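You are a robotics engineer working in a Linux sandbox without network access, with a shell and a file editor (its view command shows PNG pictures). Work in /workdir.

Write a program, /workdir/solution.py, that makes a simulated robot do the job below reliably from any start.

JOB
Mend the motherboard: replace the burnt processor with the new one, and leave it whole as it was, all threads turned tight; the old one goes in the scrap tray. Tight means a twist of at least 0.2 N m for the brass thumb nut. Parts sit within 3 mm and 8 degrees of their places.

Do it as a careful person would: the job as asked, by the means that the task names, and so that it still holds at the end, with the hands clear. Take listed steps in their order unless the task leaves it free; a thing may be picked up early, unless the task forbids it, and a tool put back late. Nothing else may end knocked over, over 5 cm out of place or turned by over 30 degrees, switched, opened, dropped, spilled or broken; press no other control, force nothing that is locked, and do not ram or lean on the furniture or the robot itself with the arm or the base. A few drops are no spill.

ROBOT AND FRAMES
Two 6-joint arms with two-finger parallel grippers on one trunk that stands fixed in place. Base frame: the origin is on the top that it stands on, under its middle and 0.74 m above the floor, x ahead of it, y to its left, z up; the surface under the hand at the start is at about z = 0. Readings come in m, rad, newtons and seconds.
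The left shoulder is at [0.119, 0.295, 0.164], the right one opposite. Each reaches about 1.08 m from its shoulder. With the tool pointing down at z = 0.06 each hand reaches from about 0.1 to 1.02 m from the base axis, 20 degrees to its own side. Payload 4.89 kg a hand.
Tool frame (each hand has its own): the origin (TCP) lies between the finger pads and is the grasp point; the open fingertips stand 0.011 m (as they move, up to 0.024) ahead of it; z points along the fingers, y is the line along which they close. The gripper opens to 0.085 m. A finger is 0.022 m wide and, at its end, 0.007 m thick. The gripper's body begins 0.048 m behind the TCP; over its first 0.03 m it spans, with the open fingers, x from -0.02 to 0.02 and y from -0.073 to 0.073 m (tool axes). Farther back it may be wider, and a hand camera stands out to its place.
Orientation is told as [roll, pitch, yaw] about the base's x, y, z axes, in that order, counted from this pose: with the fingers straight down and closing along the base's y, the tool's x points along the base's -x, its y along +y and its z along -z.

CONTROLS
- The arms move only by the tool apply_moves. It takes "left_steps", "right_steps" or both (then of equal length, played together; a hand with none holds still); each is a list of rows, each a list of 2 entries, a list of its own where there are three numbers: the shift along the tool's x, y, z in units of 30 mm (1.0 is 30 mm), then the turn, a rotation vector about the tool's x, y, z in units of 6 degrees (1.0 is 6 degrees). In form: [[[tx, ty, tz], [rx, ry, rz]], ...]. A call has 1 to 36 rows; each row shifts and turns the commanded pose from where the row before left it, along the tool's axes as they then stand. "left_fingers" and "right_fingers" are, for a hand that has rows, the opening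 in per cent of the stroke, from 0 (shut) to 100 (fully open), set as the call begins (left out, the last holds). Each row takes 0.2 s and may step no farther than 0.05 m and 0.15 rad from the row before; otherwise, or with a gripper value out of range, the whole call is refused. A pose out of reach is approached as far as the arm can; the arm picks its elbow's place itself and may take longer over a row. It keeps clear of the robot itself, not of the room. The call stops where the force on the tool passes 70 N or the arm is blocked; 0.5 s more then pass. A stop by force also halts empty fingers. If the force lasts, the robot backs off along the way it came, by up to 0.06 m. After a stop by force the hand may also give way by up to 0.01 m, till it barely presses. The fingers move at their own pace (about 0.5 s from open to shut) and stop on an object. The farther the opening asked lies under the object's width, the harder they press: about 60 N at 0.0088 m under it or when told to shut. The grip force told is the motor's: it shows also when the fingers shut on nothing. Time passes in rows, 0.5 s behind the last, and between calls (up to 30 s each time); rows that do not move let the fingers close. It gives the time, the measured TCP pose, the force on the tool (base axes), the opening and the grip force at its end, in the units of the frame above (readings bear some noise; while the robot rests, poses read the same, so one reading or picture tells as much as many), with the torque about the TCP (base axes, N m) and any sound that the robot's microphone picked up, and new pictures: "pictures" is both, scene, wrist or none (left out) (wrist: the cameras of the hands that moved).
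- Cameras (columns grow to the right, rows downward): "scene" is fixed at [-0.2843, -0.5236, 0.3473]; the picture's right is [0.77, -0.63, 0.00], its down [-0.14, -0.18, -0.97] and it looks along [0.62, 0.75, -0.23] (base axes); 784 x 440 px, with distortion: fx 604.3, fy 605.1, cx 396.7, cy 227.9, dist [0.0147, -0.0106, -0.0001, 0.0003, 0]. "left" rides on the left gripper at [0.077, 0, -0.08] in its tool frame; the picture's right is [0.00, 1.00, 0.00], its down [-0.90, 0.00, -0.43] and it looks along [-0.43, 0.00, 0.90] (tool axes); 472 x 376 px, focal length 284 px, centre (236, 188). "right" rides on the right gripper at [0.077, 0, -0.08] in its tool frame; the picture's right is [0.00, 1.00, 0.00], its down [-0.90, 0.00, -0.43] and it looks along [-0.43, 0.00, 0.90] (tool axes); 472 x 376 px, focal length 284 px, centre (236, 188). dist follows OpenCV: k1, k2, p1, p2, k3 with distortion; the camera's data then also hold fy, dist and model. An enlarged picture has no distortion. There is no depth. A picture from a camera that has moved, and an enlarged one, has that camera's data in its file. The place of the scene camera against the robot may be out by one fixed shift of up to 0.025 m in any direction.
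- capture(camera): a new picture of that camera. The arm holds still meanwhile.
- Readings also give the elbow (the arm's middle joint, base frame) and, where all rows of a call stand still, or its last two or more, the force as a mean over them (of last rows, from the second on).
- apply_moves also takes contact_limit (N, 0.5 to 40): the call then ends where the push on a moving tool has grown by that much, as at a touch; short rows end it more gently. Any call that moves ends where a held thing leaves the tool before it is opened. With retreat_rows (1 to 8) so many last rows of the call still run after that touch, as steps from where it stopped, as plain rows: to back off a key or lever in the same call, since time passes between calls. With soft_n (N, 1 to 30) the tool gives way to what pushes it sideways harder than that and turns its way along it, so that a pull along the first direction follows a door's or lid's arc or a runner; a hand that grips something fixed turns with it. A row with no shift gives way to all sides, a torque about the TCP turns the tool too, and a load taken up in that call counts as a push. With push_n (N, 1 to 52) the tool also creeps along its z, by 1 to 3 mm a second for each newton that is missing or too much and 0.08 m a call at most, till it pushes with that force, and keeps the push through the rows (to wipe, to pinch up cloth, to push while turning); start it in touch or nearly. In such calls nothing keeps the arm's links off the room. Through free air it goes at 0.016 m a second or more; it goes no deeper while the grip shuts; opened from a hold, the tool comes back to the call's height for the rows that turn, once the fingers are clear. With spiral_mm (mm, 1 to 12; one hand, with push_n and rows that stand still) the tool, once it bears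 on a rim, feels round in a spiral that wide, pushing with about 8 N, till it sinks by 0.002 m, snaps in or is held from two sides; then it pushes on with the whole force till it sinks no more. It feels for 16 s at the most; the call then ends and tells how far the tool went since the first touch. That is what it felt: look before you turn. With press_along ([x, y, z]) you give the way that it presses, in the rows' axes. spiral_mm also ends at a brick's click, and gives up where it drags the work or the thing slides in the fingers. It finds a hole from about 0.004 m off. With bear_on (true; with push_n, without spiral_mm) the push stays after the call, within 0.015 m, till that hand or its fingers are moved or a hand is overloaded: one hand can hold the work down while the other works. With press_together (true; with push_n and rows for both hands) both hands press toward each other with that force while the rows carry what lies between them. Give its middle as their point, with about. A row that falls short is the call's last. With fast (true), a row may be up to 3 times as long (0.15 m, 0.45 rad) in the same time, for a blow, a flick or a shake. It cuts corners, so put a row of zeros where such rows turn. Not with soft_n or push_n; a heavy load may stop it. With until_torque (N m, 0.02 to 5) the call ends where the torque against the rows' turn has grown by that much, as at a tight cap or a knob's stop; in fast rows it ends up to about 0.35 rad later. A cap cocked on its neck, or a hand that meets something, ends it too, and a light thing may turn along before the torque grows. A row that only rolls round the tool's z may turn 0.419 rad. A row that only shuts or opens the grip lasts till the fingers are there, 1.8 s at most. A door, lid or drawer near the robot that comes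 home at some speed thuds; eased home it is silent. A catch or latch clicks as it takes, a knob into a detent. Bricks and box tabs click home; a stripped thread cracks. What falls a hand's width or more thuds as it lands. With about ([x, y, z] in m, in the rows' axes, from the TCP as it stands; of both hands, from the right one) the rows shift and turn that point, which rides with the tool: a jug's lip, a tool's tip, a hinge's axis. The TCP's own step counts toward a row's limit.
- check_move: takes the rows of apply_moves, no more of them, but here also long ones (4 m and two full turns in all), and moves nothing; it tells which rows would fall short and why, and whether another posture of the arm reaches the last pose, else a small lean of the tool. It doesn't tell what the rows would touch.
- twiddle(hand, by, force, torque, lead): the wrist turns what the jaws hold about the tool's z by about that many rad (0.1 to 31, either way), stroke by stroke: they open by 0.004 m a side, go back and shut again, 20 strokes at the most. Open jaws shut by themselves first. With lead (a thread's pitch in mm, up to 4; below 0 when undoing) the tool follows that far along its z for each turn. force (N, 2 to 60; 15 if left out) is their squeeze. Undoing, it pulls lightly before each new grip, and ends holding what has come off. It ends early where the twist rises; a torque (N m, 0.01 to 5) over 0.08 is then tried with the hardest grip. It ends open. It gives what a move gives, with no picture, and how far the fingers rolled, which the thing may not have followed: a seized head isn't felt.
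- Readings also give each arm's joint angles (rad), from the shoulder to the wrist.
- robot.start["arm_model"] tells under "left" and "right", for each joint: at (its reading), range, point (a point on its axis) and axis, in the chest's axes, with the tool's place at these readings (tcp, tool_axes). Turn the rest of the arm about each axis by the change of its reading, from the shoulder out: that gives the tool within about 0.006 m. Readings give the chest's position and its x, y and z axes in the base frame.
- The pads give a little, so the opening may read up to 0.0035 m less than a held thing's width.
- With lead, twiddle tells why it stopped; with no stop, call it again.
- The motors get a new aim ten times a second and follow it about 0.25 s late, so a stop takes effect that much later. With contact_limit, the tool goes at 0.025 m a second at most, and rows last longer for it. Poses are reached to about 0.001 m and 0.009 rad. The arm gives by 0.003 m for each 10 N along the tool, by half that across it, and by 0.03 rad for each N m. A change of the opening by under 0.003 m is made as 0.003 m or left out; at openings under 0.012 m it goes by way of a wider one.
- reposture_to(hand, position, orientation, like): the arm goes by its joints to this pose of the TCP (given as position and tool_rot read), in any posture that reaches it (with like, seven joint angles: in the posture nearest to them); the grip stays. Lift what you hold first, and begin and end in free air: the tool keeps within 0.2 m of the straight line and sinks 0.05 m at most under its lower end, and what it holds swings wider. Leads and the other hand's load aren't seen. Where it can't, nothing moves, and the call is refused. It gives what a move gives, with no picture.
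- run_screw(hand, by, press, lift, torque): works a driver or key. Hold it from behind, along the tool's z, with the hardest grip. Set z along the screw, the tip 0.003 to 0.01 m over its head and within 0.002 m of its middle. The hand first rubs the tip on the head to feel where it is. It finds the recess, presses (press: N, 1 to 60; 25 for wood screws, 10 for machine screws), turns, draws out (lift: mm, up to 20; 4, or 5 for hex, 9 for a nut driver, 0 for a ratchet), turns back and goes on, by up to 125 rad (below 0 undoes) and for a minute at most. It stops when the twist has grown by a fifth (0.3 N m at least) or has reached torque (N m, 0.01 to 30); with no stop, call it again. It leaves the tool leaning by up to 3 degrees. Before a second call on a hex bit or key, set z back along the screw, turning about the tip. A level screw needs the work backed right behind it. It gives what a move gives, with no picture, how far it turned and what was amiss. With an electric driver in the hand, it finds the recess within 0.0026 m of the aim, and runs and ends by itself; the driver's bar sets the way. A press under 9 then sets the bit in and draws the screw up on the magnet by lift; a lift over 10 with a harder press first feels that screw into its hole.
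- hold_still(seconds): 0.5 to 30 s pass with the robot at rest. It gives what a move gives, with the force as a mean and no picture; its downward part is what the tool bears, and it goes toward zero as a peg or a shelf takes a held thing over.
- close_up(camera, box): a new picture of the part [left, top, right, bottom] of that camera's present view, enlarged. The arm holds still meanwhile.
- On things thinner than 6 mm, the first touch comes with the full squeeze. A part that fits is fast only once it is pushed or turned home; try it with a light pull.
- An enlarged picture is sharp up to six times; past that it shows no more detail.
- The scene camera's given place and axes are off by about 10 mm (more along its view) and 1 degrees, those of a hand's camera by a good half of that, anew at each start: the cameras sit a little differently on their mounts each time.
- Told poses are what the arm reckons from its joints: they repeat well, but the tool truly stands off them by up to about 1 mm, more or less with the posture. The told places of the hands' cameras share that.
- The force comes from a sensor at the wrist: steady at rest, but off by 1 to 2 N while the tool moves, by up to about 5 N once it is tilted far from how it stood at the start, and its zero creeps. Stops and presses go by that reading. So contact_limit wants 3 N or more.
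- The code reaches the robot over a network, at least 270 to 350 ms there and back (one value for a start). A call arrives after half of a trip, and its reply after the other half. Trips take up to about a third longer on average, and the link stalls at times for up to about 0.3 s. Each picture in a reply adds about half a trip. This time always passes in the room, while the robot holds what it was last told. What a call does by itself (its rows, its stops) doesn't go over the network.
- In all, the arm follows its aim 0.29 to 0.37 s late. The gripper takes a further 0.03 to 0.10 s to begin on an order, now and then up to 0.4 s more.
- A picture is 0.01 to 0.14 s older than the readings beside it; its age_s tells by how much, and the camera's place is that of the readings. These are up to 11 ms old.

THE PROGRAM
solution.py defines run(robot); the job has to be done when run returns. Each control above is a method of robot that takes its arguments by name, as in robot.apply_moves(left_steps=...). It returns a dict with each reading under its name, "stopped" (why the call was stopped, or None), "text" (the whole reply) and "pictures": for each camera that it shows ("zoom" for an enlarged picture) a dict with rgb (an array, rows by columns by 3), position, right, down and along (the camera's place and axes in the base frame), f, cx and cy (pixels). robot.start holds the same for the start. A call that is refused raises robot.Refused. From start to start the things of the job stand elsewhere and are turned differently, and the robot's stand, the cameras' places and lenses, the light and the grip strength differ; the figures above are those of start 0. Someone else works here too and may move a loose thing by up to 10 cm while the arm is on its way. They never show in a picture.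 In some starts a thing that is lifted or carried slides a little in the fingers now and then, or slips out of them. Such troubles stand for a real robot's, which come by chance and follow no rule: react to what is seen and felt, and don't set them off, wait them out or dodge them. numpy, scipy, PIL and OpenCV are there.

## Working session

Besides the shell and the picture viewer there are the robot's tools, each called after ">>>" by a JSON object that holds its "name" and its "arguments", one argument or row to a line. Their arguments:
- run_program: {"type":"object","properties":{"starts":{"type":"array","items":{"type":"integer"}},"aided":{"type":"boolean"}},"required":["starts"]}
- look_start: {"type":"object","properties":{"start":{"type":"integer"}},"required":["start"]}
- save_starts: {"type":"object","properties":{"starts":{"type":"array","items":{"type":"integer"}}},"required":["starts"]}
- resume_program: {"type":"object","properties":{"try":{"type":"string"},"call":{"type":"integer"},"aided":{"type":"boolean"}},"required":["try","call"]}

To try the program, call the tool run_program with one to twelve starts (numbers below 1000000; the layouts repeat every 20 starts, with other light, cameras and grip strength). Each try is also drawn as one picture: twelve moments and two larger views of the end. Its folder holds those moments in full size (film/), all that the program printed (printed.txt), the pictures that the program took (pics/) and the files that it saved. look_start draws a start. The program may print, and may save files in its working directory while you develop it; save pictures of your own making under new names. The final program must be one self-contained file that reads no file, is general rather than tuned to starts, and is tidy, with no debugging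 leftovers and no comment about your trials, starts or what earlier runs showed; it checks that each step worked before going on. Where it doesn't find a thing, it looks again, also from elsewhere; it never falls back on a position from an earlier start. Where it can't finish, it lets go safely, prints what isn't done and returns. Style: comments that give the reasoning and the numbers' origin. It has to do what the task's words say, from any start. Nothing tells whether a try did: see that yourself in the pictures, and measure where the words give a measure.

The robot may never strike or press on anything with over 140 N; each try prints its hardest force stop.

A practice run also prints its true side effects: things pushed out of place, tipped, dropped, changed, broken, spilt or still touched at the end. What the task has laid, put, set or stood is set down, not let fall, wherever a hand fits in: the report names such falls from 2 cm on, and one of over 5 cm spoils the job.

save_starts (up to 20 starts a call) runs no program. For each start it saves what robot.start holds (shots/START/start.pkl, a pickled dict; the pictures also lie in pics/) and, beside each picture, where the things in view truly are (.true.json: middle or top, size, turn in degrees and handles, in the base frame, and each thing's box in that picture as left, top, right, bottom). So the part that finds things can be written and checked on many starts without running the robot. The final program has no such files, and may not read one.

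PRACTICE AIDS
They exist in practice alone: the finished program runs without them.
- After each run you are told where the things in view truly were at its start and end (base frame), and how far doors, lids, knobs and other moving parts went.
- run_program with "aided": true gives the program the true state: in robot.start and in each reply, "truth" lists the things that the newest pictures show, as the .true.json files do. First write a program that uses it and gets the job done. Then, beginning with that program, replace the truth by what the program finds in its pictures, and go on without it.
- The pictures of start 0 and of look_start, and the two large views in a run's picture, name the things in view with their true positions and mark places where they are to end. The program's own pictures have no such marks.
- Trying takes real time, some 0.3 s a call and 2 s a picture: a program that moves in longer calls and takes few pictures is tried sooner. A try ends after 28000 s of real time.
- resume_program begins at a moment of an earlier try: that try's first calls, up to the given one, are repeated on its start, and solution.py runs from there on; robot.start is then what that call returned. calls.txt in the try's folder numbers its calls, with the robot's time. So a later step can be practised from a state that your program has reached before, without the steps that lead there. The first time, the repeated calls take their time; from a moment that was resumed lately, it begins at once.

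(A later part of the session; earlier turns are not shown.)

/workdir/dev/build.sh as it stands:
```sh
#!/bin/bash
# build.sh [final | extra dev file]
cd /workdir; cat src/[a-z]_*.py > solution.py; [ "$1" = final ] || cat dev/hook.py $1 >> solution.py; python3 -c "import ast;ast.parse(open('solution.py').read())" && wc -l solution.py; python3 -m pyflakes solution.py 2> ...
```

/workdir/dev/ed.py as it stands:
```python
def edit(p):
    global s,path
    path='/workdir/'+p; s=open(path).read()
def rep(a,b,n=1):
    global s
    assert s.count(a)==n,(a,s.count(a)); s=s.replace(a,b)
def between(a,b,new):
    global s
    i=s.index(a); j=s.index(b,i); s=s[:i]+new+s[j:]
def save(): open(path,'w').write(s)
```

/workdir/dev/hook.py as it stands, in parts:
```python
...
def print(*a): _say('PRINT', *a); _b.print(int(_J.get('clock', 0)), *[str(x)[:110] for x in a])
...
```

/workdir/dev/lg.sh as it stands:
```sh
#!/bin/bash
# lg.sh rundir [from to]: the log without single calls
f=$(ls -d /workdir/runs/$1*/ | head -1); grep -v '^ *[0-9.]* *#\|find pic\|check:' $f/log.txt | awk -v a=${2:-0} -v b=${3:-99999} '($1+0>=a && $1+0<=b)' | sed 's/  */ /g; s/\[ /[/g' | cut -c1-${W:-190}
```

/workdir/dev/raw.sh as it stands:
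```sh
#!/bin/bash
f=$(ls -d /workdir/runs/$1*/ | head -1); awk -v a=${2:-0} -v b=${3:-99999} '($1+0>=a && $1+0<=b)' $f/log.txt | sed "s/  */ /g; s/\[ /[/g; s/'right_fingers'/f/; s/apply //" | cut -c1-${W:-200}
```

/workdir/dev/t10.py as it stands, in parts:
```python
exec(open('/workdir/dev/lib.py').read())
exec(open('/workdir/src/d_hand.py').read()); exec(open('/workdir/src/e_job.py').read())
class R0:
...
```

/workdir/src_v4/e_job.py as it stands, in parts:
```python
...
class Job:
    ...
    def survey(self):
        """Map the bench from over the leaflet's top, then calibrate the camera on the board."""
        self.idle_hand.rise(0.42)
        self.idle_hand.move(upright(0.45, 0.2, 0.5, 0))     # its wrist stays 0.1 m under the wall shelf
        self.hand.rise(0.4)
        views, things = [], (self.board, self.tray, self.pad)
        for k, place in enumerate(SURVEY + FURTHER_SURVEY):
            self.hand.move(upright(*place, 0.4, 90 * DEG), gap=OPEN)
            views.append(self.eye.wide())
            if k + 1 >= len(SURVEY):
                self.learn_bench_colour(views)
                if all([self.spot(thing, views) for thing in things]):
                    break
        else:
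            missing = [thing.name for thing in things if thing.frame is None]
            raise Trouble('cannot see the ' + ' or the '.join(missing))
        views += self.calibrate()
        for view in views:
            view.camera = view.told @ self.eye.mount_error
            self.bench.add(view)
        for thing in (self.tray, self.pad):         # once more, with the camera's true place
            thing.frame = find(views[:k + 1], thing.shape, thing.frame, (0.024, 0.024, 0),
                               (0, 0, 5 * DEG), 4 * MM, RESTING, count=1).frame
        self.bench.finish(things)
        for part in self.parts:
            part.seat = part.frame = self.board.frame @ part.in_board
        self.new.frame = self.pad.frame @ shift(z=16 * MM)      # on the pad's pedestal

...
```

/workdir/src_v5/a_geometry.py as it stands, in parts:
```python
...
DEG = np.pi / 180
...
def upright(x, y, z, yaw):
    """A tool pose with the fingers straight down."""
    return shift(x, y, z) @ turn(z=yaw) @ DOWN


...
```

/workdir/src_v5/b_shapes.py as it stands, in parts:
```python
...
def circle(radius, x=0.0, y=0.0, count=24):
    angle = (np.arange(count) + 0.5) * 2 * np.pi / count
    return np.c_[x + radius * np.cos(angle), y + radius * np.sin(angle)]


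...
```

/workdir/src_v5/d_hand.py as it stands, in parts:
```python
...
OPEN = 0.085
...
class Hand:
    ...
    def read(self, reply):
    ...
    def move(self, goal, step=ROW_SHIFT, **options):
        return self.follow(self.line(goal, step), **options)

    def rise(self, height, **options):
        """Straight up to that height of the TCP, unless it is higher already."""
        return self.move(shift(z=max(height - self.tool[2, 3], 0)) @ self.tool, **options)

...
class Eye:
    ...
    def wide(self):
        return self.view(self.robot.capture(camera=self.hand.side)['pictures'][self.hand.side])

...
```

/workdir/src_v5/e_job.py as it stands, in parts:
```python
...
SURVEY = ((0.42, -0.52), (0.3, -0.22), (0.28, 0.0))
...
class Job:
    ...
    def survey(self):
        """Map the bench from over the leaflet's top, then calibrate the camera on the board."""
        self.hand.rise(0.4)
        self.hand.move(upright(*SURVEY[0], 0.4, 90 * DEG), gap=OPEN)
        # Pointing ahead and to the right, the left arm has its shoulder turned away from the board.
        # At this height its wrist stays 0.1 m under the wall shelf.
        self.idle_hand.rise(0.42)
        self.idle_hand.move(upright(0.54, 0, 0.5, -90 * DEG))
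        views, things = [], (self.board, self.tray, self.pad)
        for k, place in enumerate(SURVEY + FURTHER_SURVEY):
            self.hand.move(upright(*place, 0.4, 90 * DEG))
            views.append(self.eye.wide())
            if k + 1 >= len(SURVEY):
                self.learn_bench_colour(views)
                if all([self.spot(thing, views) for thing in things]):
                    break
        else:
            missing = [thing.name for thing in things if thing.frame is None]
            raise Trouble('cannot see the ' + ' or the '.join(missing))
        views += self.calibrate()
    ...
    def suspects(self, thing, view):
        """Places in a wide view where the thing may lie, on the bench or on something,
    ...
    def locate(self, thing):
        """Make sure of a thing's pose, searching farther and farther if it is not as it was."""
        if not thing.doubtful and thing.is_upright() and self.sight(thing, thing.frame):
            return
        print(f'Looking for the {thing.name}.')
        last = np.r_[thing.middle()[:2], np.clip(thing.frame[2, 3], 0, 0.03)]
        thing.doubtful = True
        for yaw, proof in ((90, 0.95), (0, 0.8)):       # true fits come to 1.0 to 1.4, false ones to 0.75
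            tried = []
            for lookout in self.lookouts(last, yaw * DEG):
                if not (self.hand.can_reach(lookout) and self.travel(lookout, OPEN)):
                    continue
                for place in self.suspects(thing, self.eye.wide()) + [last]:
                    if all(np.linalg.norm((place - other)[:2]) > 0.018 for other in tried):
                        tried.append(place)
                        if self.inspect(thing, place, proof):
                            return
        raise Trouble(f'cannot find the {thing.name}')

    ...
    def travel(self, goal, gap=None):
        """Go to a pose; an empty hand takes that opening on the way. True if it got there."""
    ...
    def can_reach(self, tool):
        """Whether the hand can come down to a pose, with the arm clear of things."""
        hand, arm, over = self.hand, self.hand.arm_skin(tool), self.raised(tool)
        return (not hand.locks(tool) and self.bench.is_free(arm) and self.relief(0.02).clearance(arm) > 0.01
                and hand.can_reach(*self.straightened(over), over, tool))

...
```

```bash
cd /workdir && ls runs/027_start55/film | head -20; python3 -c "
import cv2,glob,numpy as np
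fs=sorted(glob.glob('runs/027_start55/film/*.png')); ims=[cv2.imread(f) for f in fs]; print([(f.split('/')[-1],i.shape) for f,i in zip(fs,ims)])
a=cv2.imread('runs/027_start55/film.png'); print(a.shape); h=a.shape[0]; cv2.imwrite('pics/room1.png',a[int(h*.55):])"
```

```text
00_0s.png
01_7s.png
02_7s.png
03_12s.png
04_12s.png
05_18s.png
06_18s.png
07_25s.png
08_25s.png
09_32s.png
10_32s.png
11_32s.png
[('00_0s.png', (400, 640, 3)), ('01_7s.png', (400, 640, 3)), ('02_7s.png', (400, 640, 3)), ('03_12s.png', (400, 640, 3)), ('04_12s.png', (400, 640, 3)), ('05_18s.png', (400, 640, 3)), ('06_18s.png', (400, 640, 3)), ('07_25s.png', (400, 640, 3)), ('08_25s.png', (400, 640, 3)), ('09_32s.png', (400, 640, 3)), ('10_32s.png', (400, 640, 3)), ('11_32s.png', (400, 640, 3))]
(1000, 1280, 3)
```

View /workdir/runs/027_start55/film.png

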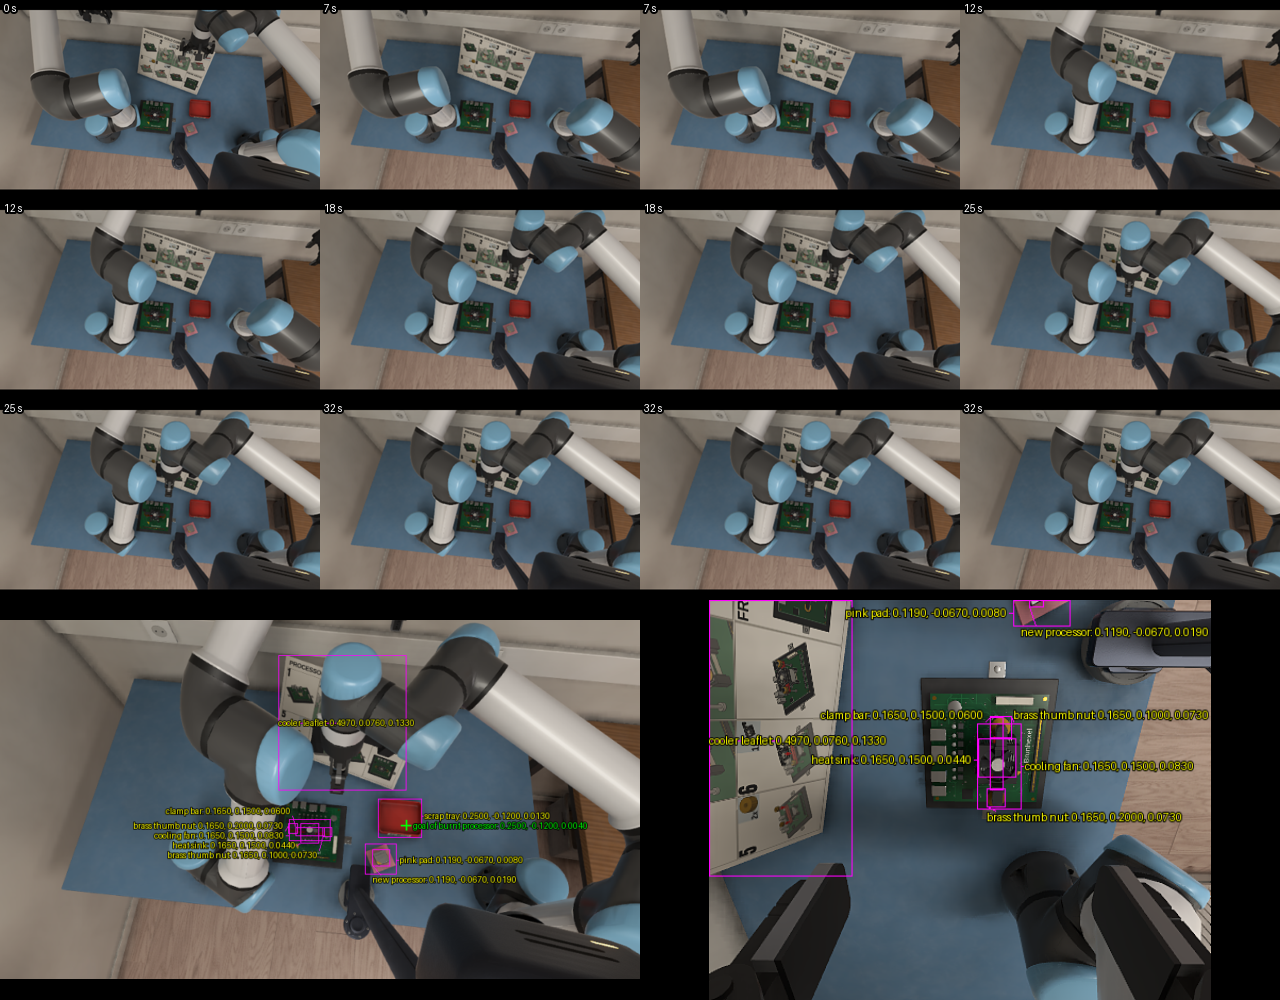

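```bash
cd /workdir && python3 - <<'EOF'
exec(open('/workdir/dev/ed.py').read())
edit('src/e_job.py')
between('''        self.hand.rise(0.4)
        self.hand.move(upright(*SURVEY[0]''','''        views, things''','''        # Parked so, the left arm has its shoulder turned away from the board and its elbow drawn
        # back, and its wrist stays 0.1 m under the wall shelf.
        self.idle_hand.rise(0.42)
        self.idle_hand.move(upright(0.45, 0.2, 0.5, 0))
        self.hand.rise(0.4)
''')
rep('''            self.hand.move(upright(*place, 0.4, 90 * DEG))
''','''            self.hand.move(upright(*place, 0.4, 90 * DEG), gap=OPEN)
''')
rep('''                if not (self.hand.can_reach(lookout) and self.travel(lookout, OPEN)):
                    continue
                for place in self.suspects(thing, self.eye.wide()) + [last]:
''','''                there = self.hand.can_reach(lookout) and self.travel(lookout, OPEN)
                for place in (self.suspects(thing, self.eye.wide()) if there else []) + [last]:
''')
save()
EOF
dev/build.sh; python3 dev/mock.py 4; dev/raw.sh 021_start35 100 135 | grep -v "find pic" | cut -c1-330 | head -30
```

```text
2093 solution.py
741 The motherboard is mended.
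745 done 745.000000000014
 103.0 #73 33 {f: 100.0} [155.2 140.5 186.9] [0.3 34.6 -29.6] F [-0.8, 0.1, -0.6] Mz -0.02 gap 85.1 0.1 
 103.0 #74 close_up [64, 57, 414, 336] 
 103.0 INSPECT fan False at [101. 172. -0.] pic 74 best mid [71. 218.2 -11.8] tilt 82 col 0.90 met 0.46 t 7 T [170 140 90] y-92.0 t12
 117.1 #77 27 {f: 100.0} [139.5 143.7 182. ] [0.2 0. 89.7] F [0.2, -0.2, -0.1] Mz -0.01 gap 85.1 0.1 
 117.1 #78 close_up [74, 48, 399, 307] 
 123.9 #81 23 {f: 100.0} [139.2 143.7 182. ] [0.3 0.1 -29.6] F [0.4, -0.4, 0.1] Mz 0.0 gap 85.1 0.1 
 123.9 #82 close_up [17, 0, 428, 327] 
 133.1 #85 35 {f: 100.0} [139.7 143.7 182.3] [0.1 0. 179.7] F [0.8, 0.2, 0.5] Mz -0.01 gap 85.1 0.0 
 133.1 #86 close_up [73, 49, 398, 307] 
 133.1 INSPECT fan False at [139. 144. 25.] pic 86 best mid [139.4 139.3 46.8] tilt 90 col 0.86 met 0.46 t 7 T [170 140 90] y-92.0 t12
```

```bash
cd /workdir && W=330 dev/raw.sh 021_start35 0 2000 | grep -n -A14 "UNSCREW second" | grep -v "find pic" | cut -c1-330
```

```text
384: 828.9 UNSCREW second thumb nut
385- 833.9 #443 14 {f: 44.7} [165. 200.9 140. ] [0.1 0.1 90.4] F [0.8, 0.9, -0.1] Mz 0.01 gap 38.4 0.1 
386- 835.2 #444 2 [165.6 200.4 111.4] [-0.3 -0.2 90.4] F [1.0, 0.3, 0.2] Mz 0.01 gap 38.4 0.1 
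387- 837.2 #445 5 {'contact_limit': 5} [165.5 202.1 91. ] [0.2 -0.1 90.4] F [0.6, 0.2, 0.2] Mz 0.0 gap 38.4 0.1 
388- 839.1 #446 9 [165.3 201.8 90.9] [-0.1 0.1 0.4] F [0.9, 0.4, 0.6] Mz 0.0 gap 38.4 0.1 >> right hand out of reach, approached as far as the arm can: row 5 (row 5: the arm would meet the other arm; short by 0.0 m and 0.262 rad)
389- 840.5 #447 2 [165.2 200.7 91.9] [-0.1 0.1 0.5] F [1.8, 1.4, 0.6] Mz 0.0 gap 38.4 0.1 
390- 840.5 #448 close_up [176, 220, 298, 317] 
392- 840.5 NUT 0.77 T [165 200 73] y-90.0 t0 [190 -2 8] y70.0 t0
393- 842.2 #449 5 [165.2 200.7 91.8] [-0.1 0.1 0.5] F [1.5, 1.1, 0.4] Mz 0.01 gap 38.4 0.1 >> right hand out of reach, approached as far as the arm can: row 1 (row 1: the arm would meet the other arm; short by 0.0 m and 0.332 rad)
394- 843.6 #450 1 {f: 18.4} [165.2 200.9 92. ] [-0.1 0.2 0.2] F [1.1, 1.6, 1.1] Mz 0.13 gap 25.9 42.2 
395- 846.9 #451 15 [165.3 200.8 92.8] [0. 0.2 -116.5] F [3.8, 0.5, -0.1] Mz -0.02 gap 25.9 42.1 >> right hand out of reach, approached as far as the arm can: row 12 (row 12: joint 6 at its end (1 is at the shoulder); short by 0.001 m and 0.384 rad)
396- 848.3 #452 1 {f: 44.7} [164.2 200.7 92.9] [0. 0.2 -116.5] F [1.1, 0.1, -0.1] Mz -0.01 gap 38.4 0.0 
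397- 851.4 #453 15 [164.2 201.6 92.2] [-0.3 0. 0.8] F [0.7, 0.6, -0.2] Mz 0.0 gap 38.4 0.1 >> right hand out of reach, approached as far as the arm can: row 11 (row 11: the arm would meet the other arm; short by 0.0 m and 0.14 rad)
398- 852.8 #454 2 [165.7 200.7 92.7] [0.2 0. 0.4] F [0.5, 0.4, 0.3] Mz 0.02 gap 38.4 0.2 
```

>>> {"name": "run_program", "arguments": {
  "starts": [55,40,49,57,46,43],
  "aided": true
}}

```text
start 55: the program ran to its end; ended at 1210 s after 649 calls; force stops 0; side effects: none; picture: runs/028_start55/film.png
truly, at the start (base frame, m): new processor middle [0.119, -0.067, 0.019], turned -64.0 degrees; heat sink middle [0.165, 0.15, 0.044], turned -90.0 degrees; clamp bar middle [0.165, 0.15, 0.06], turned -90.0 degrees; brass thumb nut middle [0.165, 0.2, 0.073], turned -90.0 degrees; brass thumb nut middle [0.165, 0.1, 0.073], turned -90.0 degrees; cooling fan middle [0.165, 0.15, 0.083], turned -90.0 degrees; scrap tray inside top [0.25, -0.12, 0.004], turned -90.0 degrees; cooler leaflet middle [0.497, 0.076, 0.133], turned -106.0 degrees; scrap tray middle [0.25, -0.12, 0.013], turned -90.0 degrees
truly, at the end (base frame, m): heat sink middle [0.165, 0.15, 0.045], turned -91.0 degrees; clamp bar middle [0.165, 0.151, 0.06], turned -91.0 degrees; brass thumb nut middle [0.165, 0.2, 0.073], turned 149.0 degrees; brass thumb nut middle [0.165, 0.1, 0.073], turned -175.0 degrees; cooling fan middle [0.165, 0.15, 0.083], turned -90.0 degrees; burnt processor middle [0.249, -0.12, 0.007], turned -180.0 degrees; scrap tray inside top [0.25, -0.12, 0.004], turned -90.0 degrees; scrap tray middle [0.25, -0.12, 0.013], turned -90.0 degrees; pink pad middle [0.119, -0.067, 0.008], turned -64.0 degrees; cooler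 leaflet middle [0.497, 0.076, 0.133], turned -106.0 degrees
92 Looking for the fan.
809 Looking for the second thumb nut.
1205 The motherboard is mended.

start 40: the program ran to its end; ended at 1078 s after 601 calls; force stops 0; side effects: none; picture: runs/028_start40/film.png
truly, at the start (base frame, m): new processor middle [0.105, -0.071, 0.019], turned -55.0 degrees; heat sink middle [0.165, 0.15, 0.044], turned -90.0 degrees; clamp bar middle [0.165, 0.15, 0.06], turned -90.0 degrees; brass thumb nut middle [0.165, 0.2, 0.073], turned -90.0 degrees; brass thumb nut middle [0.165, 0.1, 0.073], turned -90.0 degrees; cooling fan middle [0.165, 0.15, 0.083], turned -90.0 degrees; scrap tray inside top [0.25, -0.12, 0.004], turned -90.0 degrees; cooler leaflet middle [0.414, 0.262, 0.133], turned -86.0 degrees; scrap tray middle [0.25, -0.12, 0.013], turned -90.0 degrees
truly, at the end (base frame, m): heat sink middle [0.165, 0.15, 0.044], turned -91.0 degrees; clamp bar middle [0.165, 0.15, 0.06], turned -90.0 degrees; brass thumb nut middle [0.165, 0.2, 0.073], turned -91.0 degrees; brass thumb nut middle [0.165, 0.1, 0.073], turned 36.0 degrees; cooling fan middle [0.165, 0.15, 0.083], turned -90.0 degrees; burnt processor middle [0.25, -0.121, 0.007], turned 1.0 degrees; scrap tray inside top [0.25, -0.12, 0.004], turned -90.0 degrees; scrap tray middle [0.25, -0.12, 0.013], turned -90.0 degrees; pink pad middle [0.105, -0.071, 0.008], turned -55.0 degrees; cooler leaflet middle [0.414, 0.262, 0.133], turned -86.0 degrees
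1073 The motherboard is mended.

start 49: the program ran to its end; ended at 1156 s after 639 calls; force stops 0; side effects: none; picture: runs/028_start49/film.png
truly, at the start (base frame, m): new processor middle [0.12, -0.001, 0.019], turned -72.0 degrees; heat sink middle [0.165, 0.15, 0.044], turned -90.0 degrees; clamp bar middle [0.165, 0.15, 0.06], turned -90.0 degrees; brass thumb nut middle [0.165, 0.2, 0.073], turned -90.0 degrees; brass thumb nut middle [0.165, 0.1, 0.073], turned -90.0 degrees; cooling fan middle [0.165, 0.15, 0.083], turned -90.0 degrees; scrap tray inside top [0.25, -0.12, 0.004], turned -90.0 degrees; cooler leaflet middle [0.486, 0.268, 0.133], turned -99.0 degrees
truly, at the end (base frame, m): heat sink middle [0.165, 0.15, 0.045], turned -90.0 degrees; clamp bar middle [0.165, 0.151, 0.06], turned -90.0 degrees; brass thumb nut middle [0.165, 0.2, 0.073], turned -172.0 degrees; brass thumb nut middle [0.165, 0.1, 0.073], turned -148.0 degrees; cooling fan middle [0.165, 0.15, 0.083], turned -90.0 degrees; burnt processor middle [0.249, -0.119, 0.007], turned 180.0 degrees; scrap tray inside top [0.25, -0.12, 0.004], turned -90.0 degrees; scrap tray middle [0.25, -0.12, 0.013], turned -90.0 degrees; pink pad middle [0.12, -0.001, 0.008], turned -72.0 degrees; cooler leaflet middle [0.486, 0.268, 0.133], turned -99.0 degrees
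418 Looking for the burnt processor.
600 Looking for the clamp bar.
1152 The motherboard is mended.

start 57: the program ran to its end; ended at 1398 s after 777 calls; force stops 0; side effects: none; picture: runs/028_start57/film.png
truly, at the start (base frame, m): new processor middle [0.104, 0.0, 0.019], turned -71.0 degrees; heat sink middle [0.165, 0.15, 0.044], turned -90.0 degrees; clamp bar middle [0.165, 0.15, 0.06], turned -90.0 degrees; brass thumb nut middle [0.165, 0.2, 0.073], turned -90.0 degrees; brass thumb nut middle [0.165, 0.1, 0.073], turned -90.0 degrees; cooling fan middle [0.165, 0.15, 0.083], turned -90.0 degrees; scrap tray inside top [0.25, -0.12, 0.004], turned -90.0 degrees; cooler leaflet middle [0.496, 0.034, 0.133], turned -95.0 degrees; scrap tray middle [0.25, -0.12, 0.013], turned -90.0 degrees
truly, at the end (base frame, m): heat sink middle [0.165, 0.15, 0.045], turned -91.0 degrees; clamp bar middle [0.165, 0.151, 0.061], turned -90.0 degrees; brass thumb nut middle [0.165, 0.2, 0.073], turned -132.0 degrees; brass thumb nut middle [0.165, 0.1, 0.073], turned -146.0 degrees; cooling fan middle [0.165, 0.15, 0.083], turned -90.0 degrees; burnt processor middle [0.25, -0.118, 0.007], turned 0.0 degrees; scrap tray inside top [0.25, -0.117, 0.004], turned -90.0 degrees; scrap tray middle [0.25, -0.117, 0.013], turned -90.0 degrees; pink pad middle [0.104, 0.0, 0.008], turned -71.0 degrees; cooler leaflet middle [0.496, 0.034, 0.133], turned -95.0 degrees
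393 Looking for the heat sink.
577 The new processor has slipped out of the fingers.
579 Looking for the new processor.
626 Looking for the new processor.
675 Looking for the new processor.
735 Looking for the new processor.
1393 The motherboard is mended.

start 46: the program ran to its end; ended at 1713 s after 1003 calls; force stops 0; side effects: none; picture: runs/028_start46/film.png
truly, at the start (base frame, m): new processor middle [0.046, -0.144, 0.019], turned -64.0 degrees; heat sink middle [0.165, 0.05, 0.044], turned -90.0 degrees; clamp bar middle [0.165, 0.05, 0.06], turned -90.0 degrees; brass thumb nut middle [0.165, 0.1, 0.073], turned -90.0 degrees; brass thumb nut middle [0.165, 0.0, 0.073], turned -90.0 degrees; cooling fan middle [0.165, 0.05, 0.083], turned -90.0 degrees; scrap tray inside top [0.25, -0.22, 0.004], turned -90.0 degrees; cooler leaflet middle [0.423, -0.035, 0.133], turned -90.0 degrees; scrap tray middle [0.25, -0.22, 0.013], turned -90.0 degrees
truly, at the end (base frame, m): heat sink middle [0.165, 0.05, 0.044], turned -91.0 degrees; clamp bar middle [0.165, 0.05, 0.06], turned -90.0 degrees; brass thumb nut middle [0.165, 0.1, 0.073], turned 18.0 degrees; brass thumb nut middle [0.165, 0.0, 0.073], turned 62.0 degrees; cooling fan middle [0.165, 0.05, 0.083], turned 90.0 degrees; burnt processor middle [0.261, -0.219, 0.007], turned -179.0 degrees; scrap tray inside top [0.25, -0.22, 0.004], turned -90.0 degrees; scrap tray middle [0.25, -0.22, 0.013], turned -90.0 degrees; cooler leaflet middle [0.423, -0.035, 0.133], turned -90.0 degrees; pink pad middle [0.046, -0.144, 0.008], turned -64.0 degrees
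85 Looking for the fan.
1056 Looking for the fan.
1617 The fan has slipped out of the fingers.
1619 Looking for the fan.
1708 The motherboard is mended.

start 43: the program ran to its end; ended at 1298 s after 679 calls; force stops 0; side effects: none; picture: runs/028_start43/film.png
truly, at the start (base frame, m): new processor middle [0.068, -0.111, 0.019], turned -93.0 degrees; heat sink middle [0.165, 0.05, 0.044], turned -90.0 degrees; clamp bar middle [0.165, 0.05, 0.06], turned -90.0 degrees; brass thumb nut middle [0.165, 0.1, 0.073], turned -90.0 degrees; brass thumb nut middle [0.165, 0.0, 0.073], turned -90.0 degrees; cooling fan middle [0.165, 0.05, 0.083], turned -90.0 degrees; scrap tray inside top [0.25, -0.22, 0.004], turned -90.0 degrees; cooler leaflet middle [0.506, -0.055, 0.133], turned -100.0 degrees
truly, at the end (base frame, m): heat sink middle [0.165, 0.05, 0.045], turned -91.0 degrees; clamp bar middle [0.165, 0.049, 0.06], turned -91.0 degrees; brass thumb nut middle [0.165, 0.0, 0.073], turned 159.0 degrees; cooling fan middle [0.165, 0.05, 0.083], turned -90.0 degrees; burnt processor middle [0.251, -0.219, 0.007], turned 0.0 degrees; scrap tray inside top [0.25, -0.22, 0.004], turned -90.0 degrees; scrap tray middle [0.25, -0.22, 0.013], turned -90.0 degrees; cooler leaflet middle [0.506, -0.055, 0.133], turned -100.0 degrees; pink pad middle [0.068, -0.111, 0.008], turned -93.0 degrees
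482 Looking for the new processor.
535 The new processor has slipped out of the fingers.
537 Looking for the new processor.
582 Looking for the new processor.
647 Looking for the new processor.
1293 The motherboard is mended.
```

```bash
cd /workdir; grep -c "leant\|blocked" runs/028*/log.txt; W=200 dev/lg.sh 028_start55 70 135; echo; W=200 dev/lg.sh 028_start57 565 800; echo;  W=200 dev/lg.sh 028_start43 525 720
```

```text
runs/028_start40/log.txt:0
runs/028_start43/log.txt:0
runs/028_start46/log.txt:1
runs/028_start49/log.txt:0
runs/028_start55/log.txt:0
runs/028_start57/log.txt:0
 75.0 GRIP fan [165. 150.4 67.9][0. 0. 0.1] in tool [0.8 0. 21.9] T [165 150 83] y-90.0 t0
 77.8 FREE_PLACE fan
 77.8 PLACE [290. -250. 0.][0. 0. 0.1]
 77.8 SET_DOWN fan
 92.8 LOCATE fan
 92.8 PRINT Looking for the fan.
 96.9 SUSPECTS pic 59 [[290, -249, 0], [283, 42, 25], [281, 43, 0]] T [290 -250 15] y-90.0 t0
 116.4 INSPECT fan True at [290. -249. -0.] pic 71 best mid [289.6 -250. 14.8] tilt 0 col 1.00 met 0.89 t 7 took mid [290. -250. 15.] tilt 0 T [290 -250 15] y-90.0 t0
 116.4 TAKE_OFF first thumb nut
 116.4 UNSCREW first thumb nut

 570.2 GRIP new processor [354.3 -375.4 -0.2][0. -0. 140.7] in tool [-0.6 -0. 23.4] T [354 -376 3] y50.0 t0
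 572.6 OFFER new processor
 577.5 PRINT The new processor has slipped out of the fingers.
 579.1 PICK new processor
 579.1 LOCATE new processor
 579.1 PRINT Looking for the new processor.
 586.1 SUSPECTS pic 338 [[259, -218, 0], [113, 124, 0]] T [259 -219 3] y107.0 t0
 608.9 INSPECT new processor True at [259. -218. -0.] pic 350 best mid [258.6 -218.3 2.3] tilt 0 col 0.99 met 0.90 t 5 took mid [259. -218. 3.] tilt 0 T [259 -219 3] y107.0 t0
 608.9 SET_RIGHT new processor
 608.9 DRAG_OUT new processor
 626.7 LOCATE new processor
 626.7 PRINT Looking for the new processor.
 630.5 SUSPECTS pic 360 [[247, -227, 0], [125, 101, 25]] T [247 -227 3] y107.0 t0
 653.7 INSPECT new processor True at [247. -227. -0.] pic 372 best mid [246.9 -226.4 2.7] tilt 0 col 1.00 met 0.88 t 5 took mid [247. -226. 3.] tilt 0 T [247 -227 3] y107.0 t0
 653.7 SET_RIGHT new processor
 675.2 LOCATE new processor
 675.2 PRINT Looking for the new processor.
 680.3 SUSPECTS pic 384 [[248, -228, 0], [125, 100, 25]] T [248 -228 3] y107.0 t0
 703.0 INSPECT new processor True at [248. -228. -0.] pic 396 best mid [247.6 -227.2 2.6] tilt 0 col 1.00 met 0.91 t 5 took mid [248. -227. 3.] tilt 0 T [248 -228 3] y107.0 t0
 703.0 SET_RIGHT new processor
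 723.4 FREE_PLACE new processor
 723.4 PLACE [340. -390. 1.1][0. 0. -162.8]
 723.4 SET_DOWN new processor
 735.1 LOCATE new processor
 735.1 PRINT Looking for the new processor.
 740.5 SUSPECTS pic 414 [[341, -390, 0]] T [341 -390 3] y107.0 t0
 761.9 INSPECT new processor True at [341. -390. -0.] pic 426 best mid [340.7 -389.7 2.8] tilt 0 col 1.00 met 0.88 t 5 took mid [341. -390. 3.] tilt 0 T [341 -390 3] y107.0 t0
 778.9 GRIP new processor [340.9 -389.4 -0.1][-0. 0. -162.7] in tool [0.7 0.1 22.9] T [341 -390 3] y107.0 t0
 781.2 OFFER new processor
 792.8 HELD new processor change [-0.1 0.3 0.2][-0.1 -0. -0. ] middle [164.8 150.5 47.8][-0.2 0.3 0.1] T [165 151 47] y-90.0 t0

 529.9 GRIP new processor [340.9 -489.3 -0.2][-0. -0.1 133.3] in tool [-1. -0.5 23.2] T [341 -490 3] y44.0 t0
 532.3 OFFER new processor
 535.9 PRINT The new processor has slipped out of the fingers.
 537.5 PICK new processor
 537.5 LOCATE new processor
 537.5 PRINT Looking for the new processor.
 545.4 SUSPECTS pic 295 [[309, -389, 0]] T [308 -389 3] y86.0 t0
 566.7 INSPECT new processor True at [309. -389. -0.] pic 307 best mid [309.1 -388.8 2. ] tilt 0 col 0.99 met 0.89 t 5 took mid [309. -389. 3.] tilt 0 T [308 -389 3] y86.0 t0
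 566.7 SET_RIGHT new processor
 582.7 LOCATE new processor
 582.7 PRINT Looking for the new processor.
 594.3 SUSPECTS pic 319 [[309, -389, 0]] T [308 -389 3] y86.0 t0
 615.5 INSPECT new processor True at [309. -389. -0.] pic 331 best mid [309.1 -388.9 2.1] tilt 0 col 0.98 met 0.89 t 5 took mid [309. -389. 3.] tilt 0 T [308 -389 3] y86.0 t0
 615.5 SET_RIGHT new processor
 636.1 FREE_PLACE new processor
 636.1 PLACE [380. -480. 0.][0. 0. 176.3]
 636.1 SET_DOWN new processor
 647.3 LOCATE new processor
 647.3 PRINT Looking for the new processor.
 652.8 SUSPECTS pic 348 [[381, -480, 0]] T [380 -481 3] y86.0 t0
 674.1 INSPECT new processor True at [381. -480. 0.] pic 360 best mid [380.3 -480.5 2.2] tilt 0 col 1.00 met 0.91 t 5 took mid [380. -481. 3.] tilt 0 T [380 -481 3] y86.0 t0
 690.7 GRIP new processor [380.5 -480.3 -0.2][0. -0.1 176.3] in tool [-0.2 0. 23.9] T [380 -481 3] y86.0 t0
 693.1 OFFER new processor
 704.5 HELD new processor change [0.4 0.6 0.4][0.2 -0.1 -0.3] middle [165.3 50.8 46.8][0. -0.4 -0.1] T [165 50 47] y-90.0 t0
 713.8 HELD new processor change [-0. -0. -0.1][-0.5 -0.1 -0. ] middle [165. 50.8 29.2][-0.9 -0.2 -0.2] T [165 50 29] y-90.0 t1
```

```bash
cd /workdir && W=180 dev/lg.sh 028_start46 60 135; echo ...; W=170 dev/lg.sh 028_start46 1030 1720 | grep -v "LOCATE\|FREE_PLACE\|SET_DOWN"
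```

```text
 61.8 SIGHT fan True [166.2 50. 67.9][-0.1 -0. 0.1] T [165 50 83] y-90.0 t0
 69.3 GRIP fan [165.8 50.1 67.8][-0.1 -0. 0.1] in tool [-0.2 0.1 21.5] T [165 50 83] y-90.0 t0
 72.0 FREE_PLACE fan
 72.0 PLACE [170. 220. 0.][0. 0. -44.9]
 72.0 SET_DOWN fan
 84.0 LOCATE fan
 85.9 PRINT no way to [169.8 220. 91.6][0. 0. 45.1]
 85.9 PRINT Looking for the fan.
 111.1 INSPECT fan True at [170. 220. 0.] pic 79 best mid [170. 219.3 14.5] tilt 0 col 0.98 met 0.90 t 8 took mid [170. 219. 15.] tilt 0 T [169 220 15] y-135.0 t0
 111.1 TAKE_OFF first thumb nut
 111.1 UNSCREW first thumb nut
 130.4 NUT 0.89 T [165 100 73] y-90.0 t0 [165 0 73] y-90.0 t0
...
1047.2 NUT -0.19 T [165 100 73] y18.0 t0 [165 0 73] y62.0 t0
1049.3 PUT_ON fan
1049.3 PICK fan
1056.3 SIGHT fan False [170. 219.3 0. ][0. 0. -45.3] T [107 268 15] y-132.0 t0
1056.3 PRINT Looking for the fan.
1082.2 INSPECT fan False at [170. 219. 0.] pic 604 best mid [129. 246.7 3.8] tilt 90 col 0.95 met 0.23 t 9 T [107 268 15] y-132.0 t0
1098.2 SUSPECTS pic 608 [[109, 267, 0], [118, 236, 0], [145, 235, 25]] T [107 268 15] y-132.0 t0
1108.4 INSPECT fan False at [109. 267. -0.] pic 604 best mid [129. 246.7 3.8] tilt 90 col 0.95 met 0.23 t 9 T [107 268 15] y-132.0 t0
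1108.4 INSPECT fan False at [118. 236. -0.] pic 604 best mid [129. 246.7 3.8] tilt 90 col 0.95 met 0.23 t 9 T [107 268 15] y-132.0 t0
1108.4 PRINT no way to [145. 172.2 115.1][27.4 27.4 -86.9]
1108.4 PRINT no way to [199.7 266.8 115.1][-9.2 34.2 29.1]
1108.4 INSPECT fan False at [145. 235. 25.] pic 604 best mid [129. 246.7 3.8] tilt 90 col 0.95 met 0.23 t 9 T [107 268 15] y-132.0 t0
1135.0 SUSPECTS pic 685 [[109, 266, 0], [103, 63, 0], [103, 82, 0]] T [107 268 15] y-132.0 t0
1160.0 INSPECT fan False at [103. 63. -0.] pic 698 best mid [94.8 31.9 35.8] tilt 90 col 0.62 met 0.33 t 10 T [107 268 15] y-132.0 t0
1194.2 INSPECT fan False at [103. 82. -0.] pic 711 best mid [98.4 23.4 -10.4] tilt 82 col 0.92 met 0.40 t 10 T [107 268 15] y-132.0 t0
1210.5 SUSPECTS pic 715 [[102, 72, 0], [102, 23, 0], [103, 46, 0]] T [107 268 15] y-132.0 t0
1229.7 INSPECT fan False at [102. 23. -0.] pic 727 best mid [68.5 1.4 29.7] tilt 90 col 0.96 met 0.27 t 10 T [107 268 15] y-132.0 t0
1246.4 SUSPECTS pic 731 [[264, -143, 25], [293, -92, 25], [164, -440, 0]] T [107 268 15] y-132.0 t0
1269.3 INSPECT fan False at [264. -143. 25.] pic 743 best mid [284.1 -160.6 94.7] tilt 90 col 0.33 met 0.35 t 10 T [107 268 15] y-132.0 t0
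1298.6 INSPECT fan False at [293. -92. 25.] pic 756 best mid [325. -83.7 61.6] tilt 89 col 0.94 met 0.20 t 9 T [107 268 15] y-132.0 t0
1336.0 INSPECT fan False at [164. -440. -0.] pic 773 best mid [150. -445.7 36.4] tilt 43 col 0.40 met 0.32 t 9 T [107 268 15] y-132.0 t0
1356.6 SUSPECTS pic 778 [[649, -418, 25], [658, -295, 0], [648, -276, 25]] T [107 268 15] y-132.0 t0
1374.0 INSPECT fan False at [649. -418. 25.] pic 773 best mid [150. -445.7 36.4] tilt 43 col 0.40 met 0.32 t 9 T [107 268 15] y-132.0 t0
1374.0 INSPECT fan False at [658. -295. -0.] pic 773 best mid [150. -445.7 36.4] tilt 43 col 0.40 met 0.32 t 9 T [107 268 15] y-132.0 t0
1374.0 INSPECT fan False at [648. -276. 25.] pic 773 best mid [150. -445.7 36.4] tilt 43 col 0.40 met 0.32 t 9 T [107 268 15] y-132.0 t0
1388.5 SUSPECTS pic 788 [[417, -254, 25], [402, -272, 25], [625, -433, 25]] T [107 268 15] y-132.0 t0
1417.5 INSPECT fan False at [417. -254. 25.] pic 801 best mid [371. -236.2 19.9] tilt 157 col 0.26 met 0.27 t 10 T [107 268 15] y-132.0 t0
1453.0 INSPECT fan False at [402. -272. 25.] pic 815 best mid [377.9 -222.8 15.9] tilt 123 col 0.58 met 0.27 t 9 T [107 268 15] y-132.0 t0
1490.5 INSPECT fan False at [625. -433. 25.] pic 828 best mid [589.3 -395.4 62.4] tilt 90 col 0.28 met 0.16 t 9 T [107 268 15] y-132.0 t0
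1510.2 SUSPECTS pic 833 [[118, 165, 25], [180, 165, 25], [109, 267, 0]] T [107 268 15] y-132.0 t0
1532.7 INSPECT fan False at [118. 165. 25.] pic 856 best mid [159.5 158.3 2.9] tilt 71 col 0.87 met 0.36 t 9 T [107 268 15] y-132.0 t0
1562.1 INSPECT fan False at [180. 165. 25.] pic 868 best mid [139.2 176.2 77.4] tilt 104 col 0.39 met 0.38 t 9 T [107 268 15] y-132.0 t0
1583.4 INSPECT fan True at [109. 267. -0.] pic 881 best mid [107.9 267.5 13.8] tilt 0 col 0.95 met 0.91 t 4 took mid [108. 268. 15.] tilt 0 T [107 268 15] y-132.0 t0
1583.4 SET_RIGHT fan
1612.4 PLACE [240. 280. 1.][-0. 0. -132.2]
1617.5 PRINT The fan has slipped out of the fingers.
1619.0 PICK fan
1619.0 PRINT Looking for the fan.
1623.1 SUSPECTS pic 945 [[174, 270, 0], [236, 158, 0], [237, 138, 0]] T [172 270 15] y168.0 t0
1642.4 INSPECT fan True at [174. 270. -0.] pic 963 best mid [173.4 269.9 14.3] tilt 0 col 1.00 met 0.84 t 6 took mid [173. 270. 15.] tilt 0 T [172 270 15] y168.0 t0
1659.9 GRIP fan [173. 270. -0.1][-0.1 0. 78. ] in tool [-0.5 -0.1 22.2] T [172 270 15] y168.0 t0
1662.2 OFFER fan
1668.2 HELD fan change [0. 0.1 -5.9][-1.1 0.1 0.1] middle [167.8 49.5 99.9][-0.9 0. 0.1] T [167 50 100] y90.0 t1
1676.9 HELD fan change [0.1 -0. 0. ][0.1 0.1 -0. ] middle [166.4 49.6 84.6][-0.2 0. -0.3] T [165 50 84] y90.0 t0
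1676.9 PUSH_HOME fan
1682.6 HELD fan change [-0.3 -0.1 0. ][-0.2 -0.2 0. ] middle [165.9 49.8 83.1][-0.3 -0.1 -0.2] T [165 50 83] y90.0 t0
1695.8 MISFIT fan 0.77 [-0.1 -0. 0.1][-0.6 -0.3 -0.4] T [165 50 83] y90.0 t0
1702.8 SIGHT scrap tray True [251. -221.1 0. ][-0.1 -0.1 -90.1] T [250 -220 13] y-90.0 t0
1708.8 SIGHT burnt processor True [261.4 -220.2 4. ][-0. 0. -89.6] T [261 -219 7] y-179.0 t0
1708.8 PRINT The motherboard is mended.
1708.8 WITHDRAW 
```

```bash
cd /workdir && grep "leant" runs/028_start46/log.txt | sed 's/  */ /g' | cut -c1-330; echo; dev/raw.sh 028_start55 77.8 93 | grep -v "find pic"| cut -c1-250; echo; W=210 dev/raw.sh 028_start43 566.7 583 | uniq -c | tail -n +3; echo; W=210 dev/raw.sh 028_start57 608.9 676 | grep -v "find pic\|close_up\|capture" | uniq -c | cut -c1-200
```

```text
 77.8 #49 6 [164.9 150.9 110.7] [0.2 0. 90. ] F [-0.5, 0.0, -1.0] Mz -0.01 gap 54.8 42.7 >> heard: pop
 77.8 FREE_PLACE fan
 77.8 PLACE [290. -250. 0.][0. 0. 0.1]
 77.8 SET_DOWN fan
 86.5 #52 34 [289. -249.8 40.9] [-0.2 0.2 90. ] F [-0.8, 0.4, -1.0] Mz 0.02 gap 54.8 43.5 
 89.5 #53 12 {'contact_limit': 5} [289.7 -249.4 26.6] [0.2 0.3 90. ] F [-0.3, -0.6, 1.0] Mz 0.02 gap 54.8 43.0 >> stopped in row 10 (right hand): the force on the tool changed by as much as was asked;
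 90.9 #54 1 {f: 78.6} [289.7 -249.4 26.5] [0.3 0.3 90. ] F [-0.4, -0.4, 0.4] Mz 0.02 gap 66.8 0.0 
 92.8 #55 4 [289.7 -249.3 51.5] [0.2 0.3 90. ] F [0.1, 0.2, -0.3] Mz 0.0 gap 66.8 0.1 
 92.8 LOCATE fan
 92.8 PRINT Looking for the fan.

      1  566.7 INSPECT new processor True at [309. -389. -0.] pic 307 best mid [309.1 -388.8 2. ] tilt 0 col 0.99 met 0.89 t 5 took mid [309. -389. 3.] tilt 0 T [308 -389 3] y86.0 t0
      1  566.7 SET_RIGHT new processor
      1  576.1 #310 9 {f: 61.2} [309.1 -388.7 59.2] [-0.1 -0.2 176.3] F [0.1, -0.2, 0.6] Mz 0.0 gap 52.0 0.0 
      1  577.5 #311 2 [309.1 -388.8 49.6] [-0.1 -0.1 176.3] F [0.3, -0.4, 0.4] Mz 0.03 gap 52.0 0.0 
      1  579.9 #312 7 {'contact_limit': 5} [309. -388.6 26.6] [0.1 0.2 176.3] F [0.2, -1.2, 0.1] Mz 0.02 gap 52.0 0.1 
      1  581.1 #313 1 {f: 61.2} [309. -388.6 26.6] [0.1 0.2 176.3] F [-0.1, -1.0, 0.3] Mz 0.03 gap 52.0 0.0 
      1  582.7 #314 3 [309.5 -388.9 59.7] [-0.1 -0.1 176.9] F [0.2, -0.3, -0.4] Mz -0.01 gap 52.0 0.1 
      1  582.7 LOCATE new processor
      1  582.7 PRINT Looking for the new processor.

      1  608.9 #349 35 {f: 100.0} [259.2 -217.9 109.3] [-0.2 -0.1 -180. ] F [-0.4, -0.7, -1.3] Mz -0.02 gap 84.8 0.0 
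      1  608.9 INSPECT new processor True at [259. -218. -0.] pic 350 best mid [258.6 -218.3 2.3] tilt 0 col 0.99 met 0.90 t 5 took mid [259. -218. 3.] tilt 0 T [259 -219 3] y107.0 t0
      1  608.9 SET_RIGHT new processor
      1  608.9 DRAG_OUT new processor
      1  620.4 #353 19 {f: 0.0} [258.4 -218.6 41.9] [-0.2 0. 90.3] F [-0.5, -0.6, -0.4] Mz 0.01 gap 0.0 36.0 
      1  623.1 #354 10 {'contact_limit': 5} [258.8 -218.6 29.2] [-0.1 0. 89.8] F [0.2, -0.3, 0.0] Mz -0.02 gap 0.0 36.2 >> stopped in row 10 (right hand): the force on the tool changed by as much as w
      1  625.3 #355 6 {'push_n': 3} [246.8 -227.2 29.4] [-0.2 0. 89.8] F [0.8, 0.4, 2.2] Mz 0.0 gap 0.0 40.6 
      1  626.7 #356 2 [245.7 -227.6 67.4] [-0.1 0. 89.8] F [-0.1, -0.5, -1.1] Mz 0.0 gap 0.0 36.2 
      1  626.7 LOCATE new processor
      1  626.7 PRINT Looking for the new processor.
      1  630.5 #359 11 {f: 100.0} [250.7 -199.2 250.2] [0. 0. 89.8] F [-0.3, -1.0, -1.1] Mz -0.02 gap 84.8 0.1 
      1  630.5 SUSPECTS pic 360 [[247, -227, 0], [125, 101, 25]] T [247 -227 3] y107.0 t0
      1  637.6 #363 11 {f: 100.0} [247.4 -226.4 110.1] [0.1 0. 90.3] F [-0.2, -0.9, -0.5] Mz 0.01 gap 84.8 0.0 
      1  644.4 #367 23 {f: 100.0} [248.5 -226.2 109.7] [0. -0.2 -29.9] F [-0.4, -0.7, -1.0] Mz -0.01 gap 84.8 0.0 
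      1  653.7 #371 35 {f: 100.0} [247.4 -225.5 110. ] [0. -0.1 179.8] F [-0.3, -0.8, -1.2] Mz -0.02 gap 84.8 0.0 
      1  653.7 INSPECT new processor True at [247. -227. -0.] pic 372 best mid [246.9 -226.4 2.7] tilt 0 col 1.00 met 0.88 t 5 took mid [247. -226. 3.] tilt 0 T [247 -227 3] y107.0 t0
      1  653.7 SET_RIGHT new processor
      1  667.1 #375 29 {f: 61.2} [247. -226.5 60. ] [-0.1 0. 17.2] F [-0.5, -0.9, -0.7] Mz -0.01 gap 52.1 0.1 
      1  668.4 #376 2 [246.7 -226.6 49.4] [-0.1 0. 17.2] F [-0.4, -0.7, -0.7] Mz -0.01 gap 52.1 0.0 
      1  670.6 #377 6 {'contact_limit': 5} [247.2 -226.6 24.8] [-0.1 0. 17.2] F [-0.6, -0.9, -0.7] Mz 0.0 gap 51.6 0.0 
      1  671.9 #378 1 {f: 35.3} [247.5 -226.3 28.5] [-0.2 0. 17.2] F [-2.2, -1.6, 11.0] Mz -0.01 gap 30.0 0.4 
      1  673.7 #379 1 {f: 61.2} [247.3 -226.4 28.7] [-0.1 0.1 17.2] F [-1.0, -0.8, -1.1] Mz -0.01 gap 51.6 0.0 
      1  675.2 #380 3 [246.1 -226.5 55.7] [-0.1 0.1 17.2] F [-0.1, -0.8, -1.2] Mz -0.01 gap 51.6 0.0 
      1  675.2 LOCATE new processor
      1  675.2 PRINT Looking for the new processor.
```

```bash
cd /workdir && grep -n "leant\|blocked" runs/028_start46/log.txt | sed 's/  */ /g' | cut -c1-330; W=260 dev/raw.sh 028_start43 566.6 566.8 | uniq -c; W=260 dev/raw.sh 028_start57 608.8 609 | uniq -c; python3 -c "
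import cv2,numpy as np
ims=[]
for r in ('028_start57','028_start43','028_start46'):
    m=cv2.imread('runs/%s/map.png'%r); m=cv2.resize(m[::-1,::-1],None,fx=3,fy=3,interpolation=0); ims.append(m)
for m,(x,y) in zip(ims,((259,-218),(309,-389),(107,268))):
    cv2.circle(m,(int((199-(y/10+100))*3),int((104-(x/10+15))*3)),5,(255,255,255),1)
cv2.imwrite('pics/maps1.png',np.vstack(ims))"
```

```text
67: 85.9 #58 apply 3 {'right_fingers': 100.0} [169.5 219.4 68.1] [ 0.2 0.3 45. ] F [0.2, -1.0, 0.0] Mz 0.03 gap 85.1 0.2 >> stops so far: 1 / stopped in row 3 (left hand): the arm was blocked (arm near the other arm); the commanded pose is now the measured one
      1  566.7 #306 27 {f: 100.0} [328.2 -386.6 110.3] [0.2 0.2 -180. ] F [0.1, -0.5, -0.2] Mz -0.01 gap 85.2 0.0 
      1  566.7 #307 close_up [128, 113, 353, 293] 
      1  566.7 INSPECT new processor True at [309. -389. -0.] pic 307 best mid [309.1 -388.8 2. ] tilt 0 col 0.99 met 0.89 t 5 took mid [309. -389. 3.] tilt 0 T [308 -389 3] y86.0 t0
      1  566.7 SET_RIGHT new processor
      1  608.9 #349 35 {f: 100.0} [259.2 -217.9 109.3] [-0.2 -0.1 -180. ] F [-0.4, -0.7, -1.3] Mz -0.02 gap 84.8 0.0 
      1  608.9 #350 close_up [138, 85, 353, 256] 
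      1  608.9 INSPECT new processor True at [259. -218. -0.] pic 350 best mid [258.6 -218.3 2.3] tilt 0 col 0.99 met 0.90 t 5 took mid [259. -218. 3.] tilt 0 T [259 -219 3] y107.0 t0
      1  608.9 SET_RIGHT new processor
      1  608.9 DRAG_OUT new processor
```

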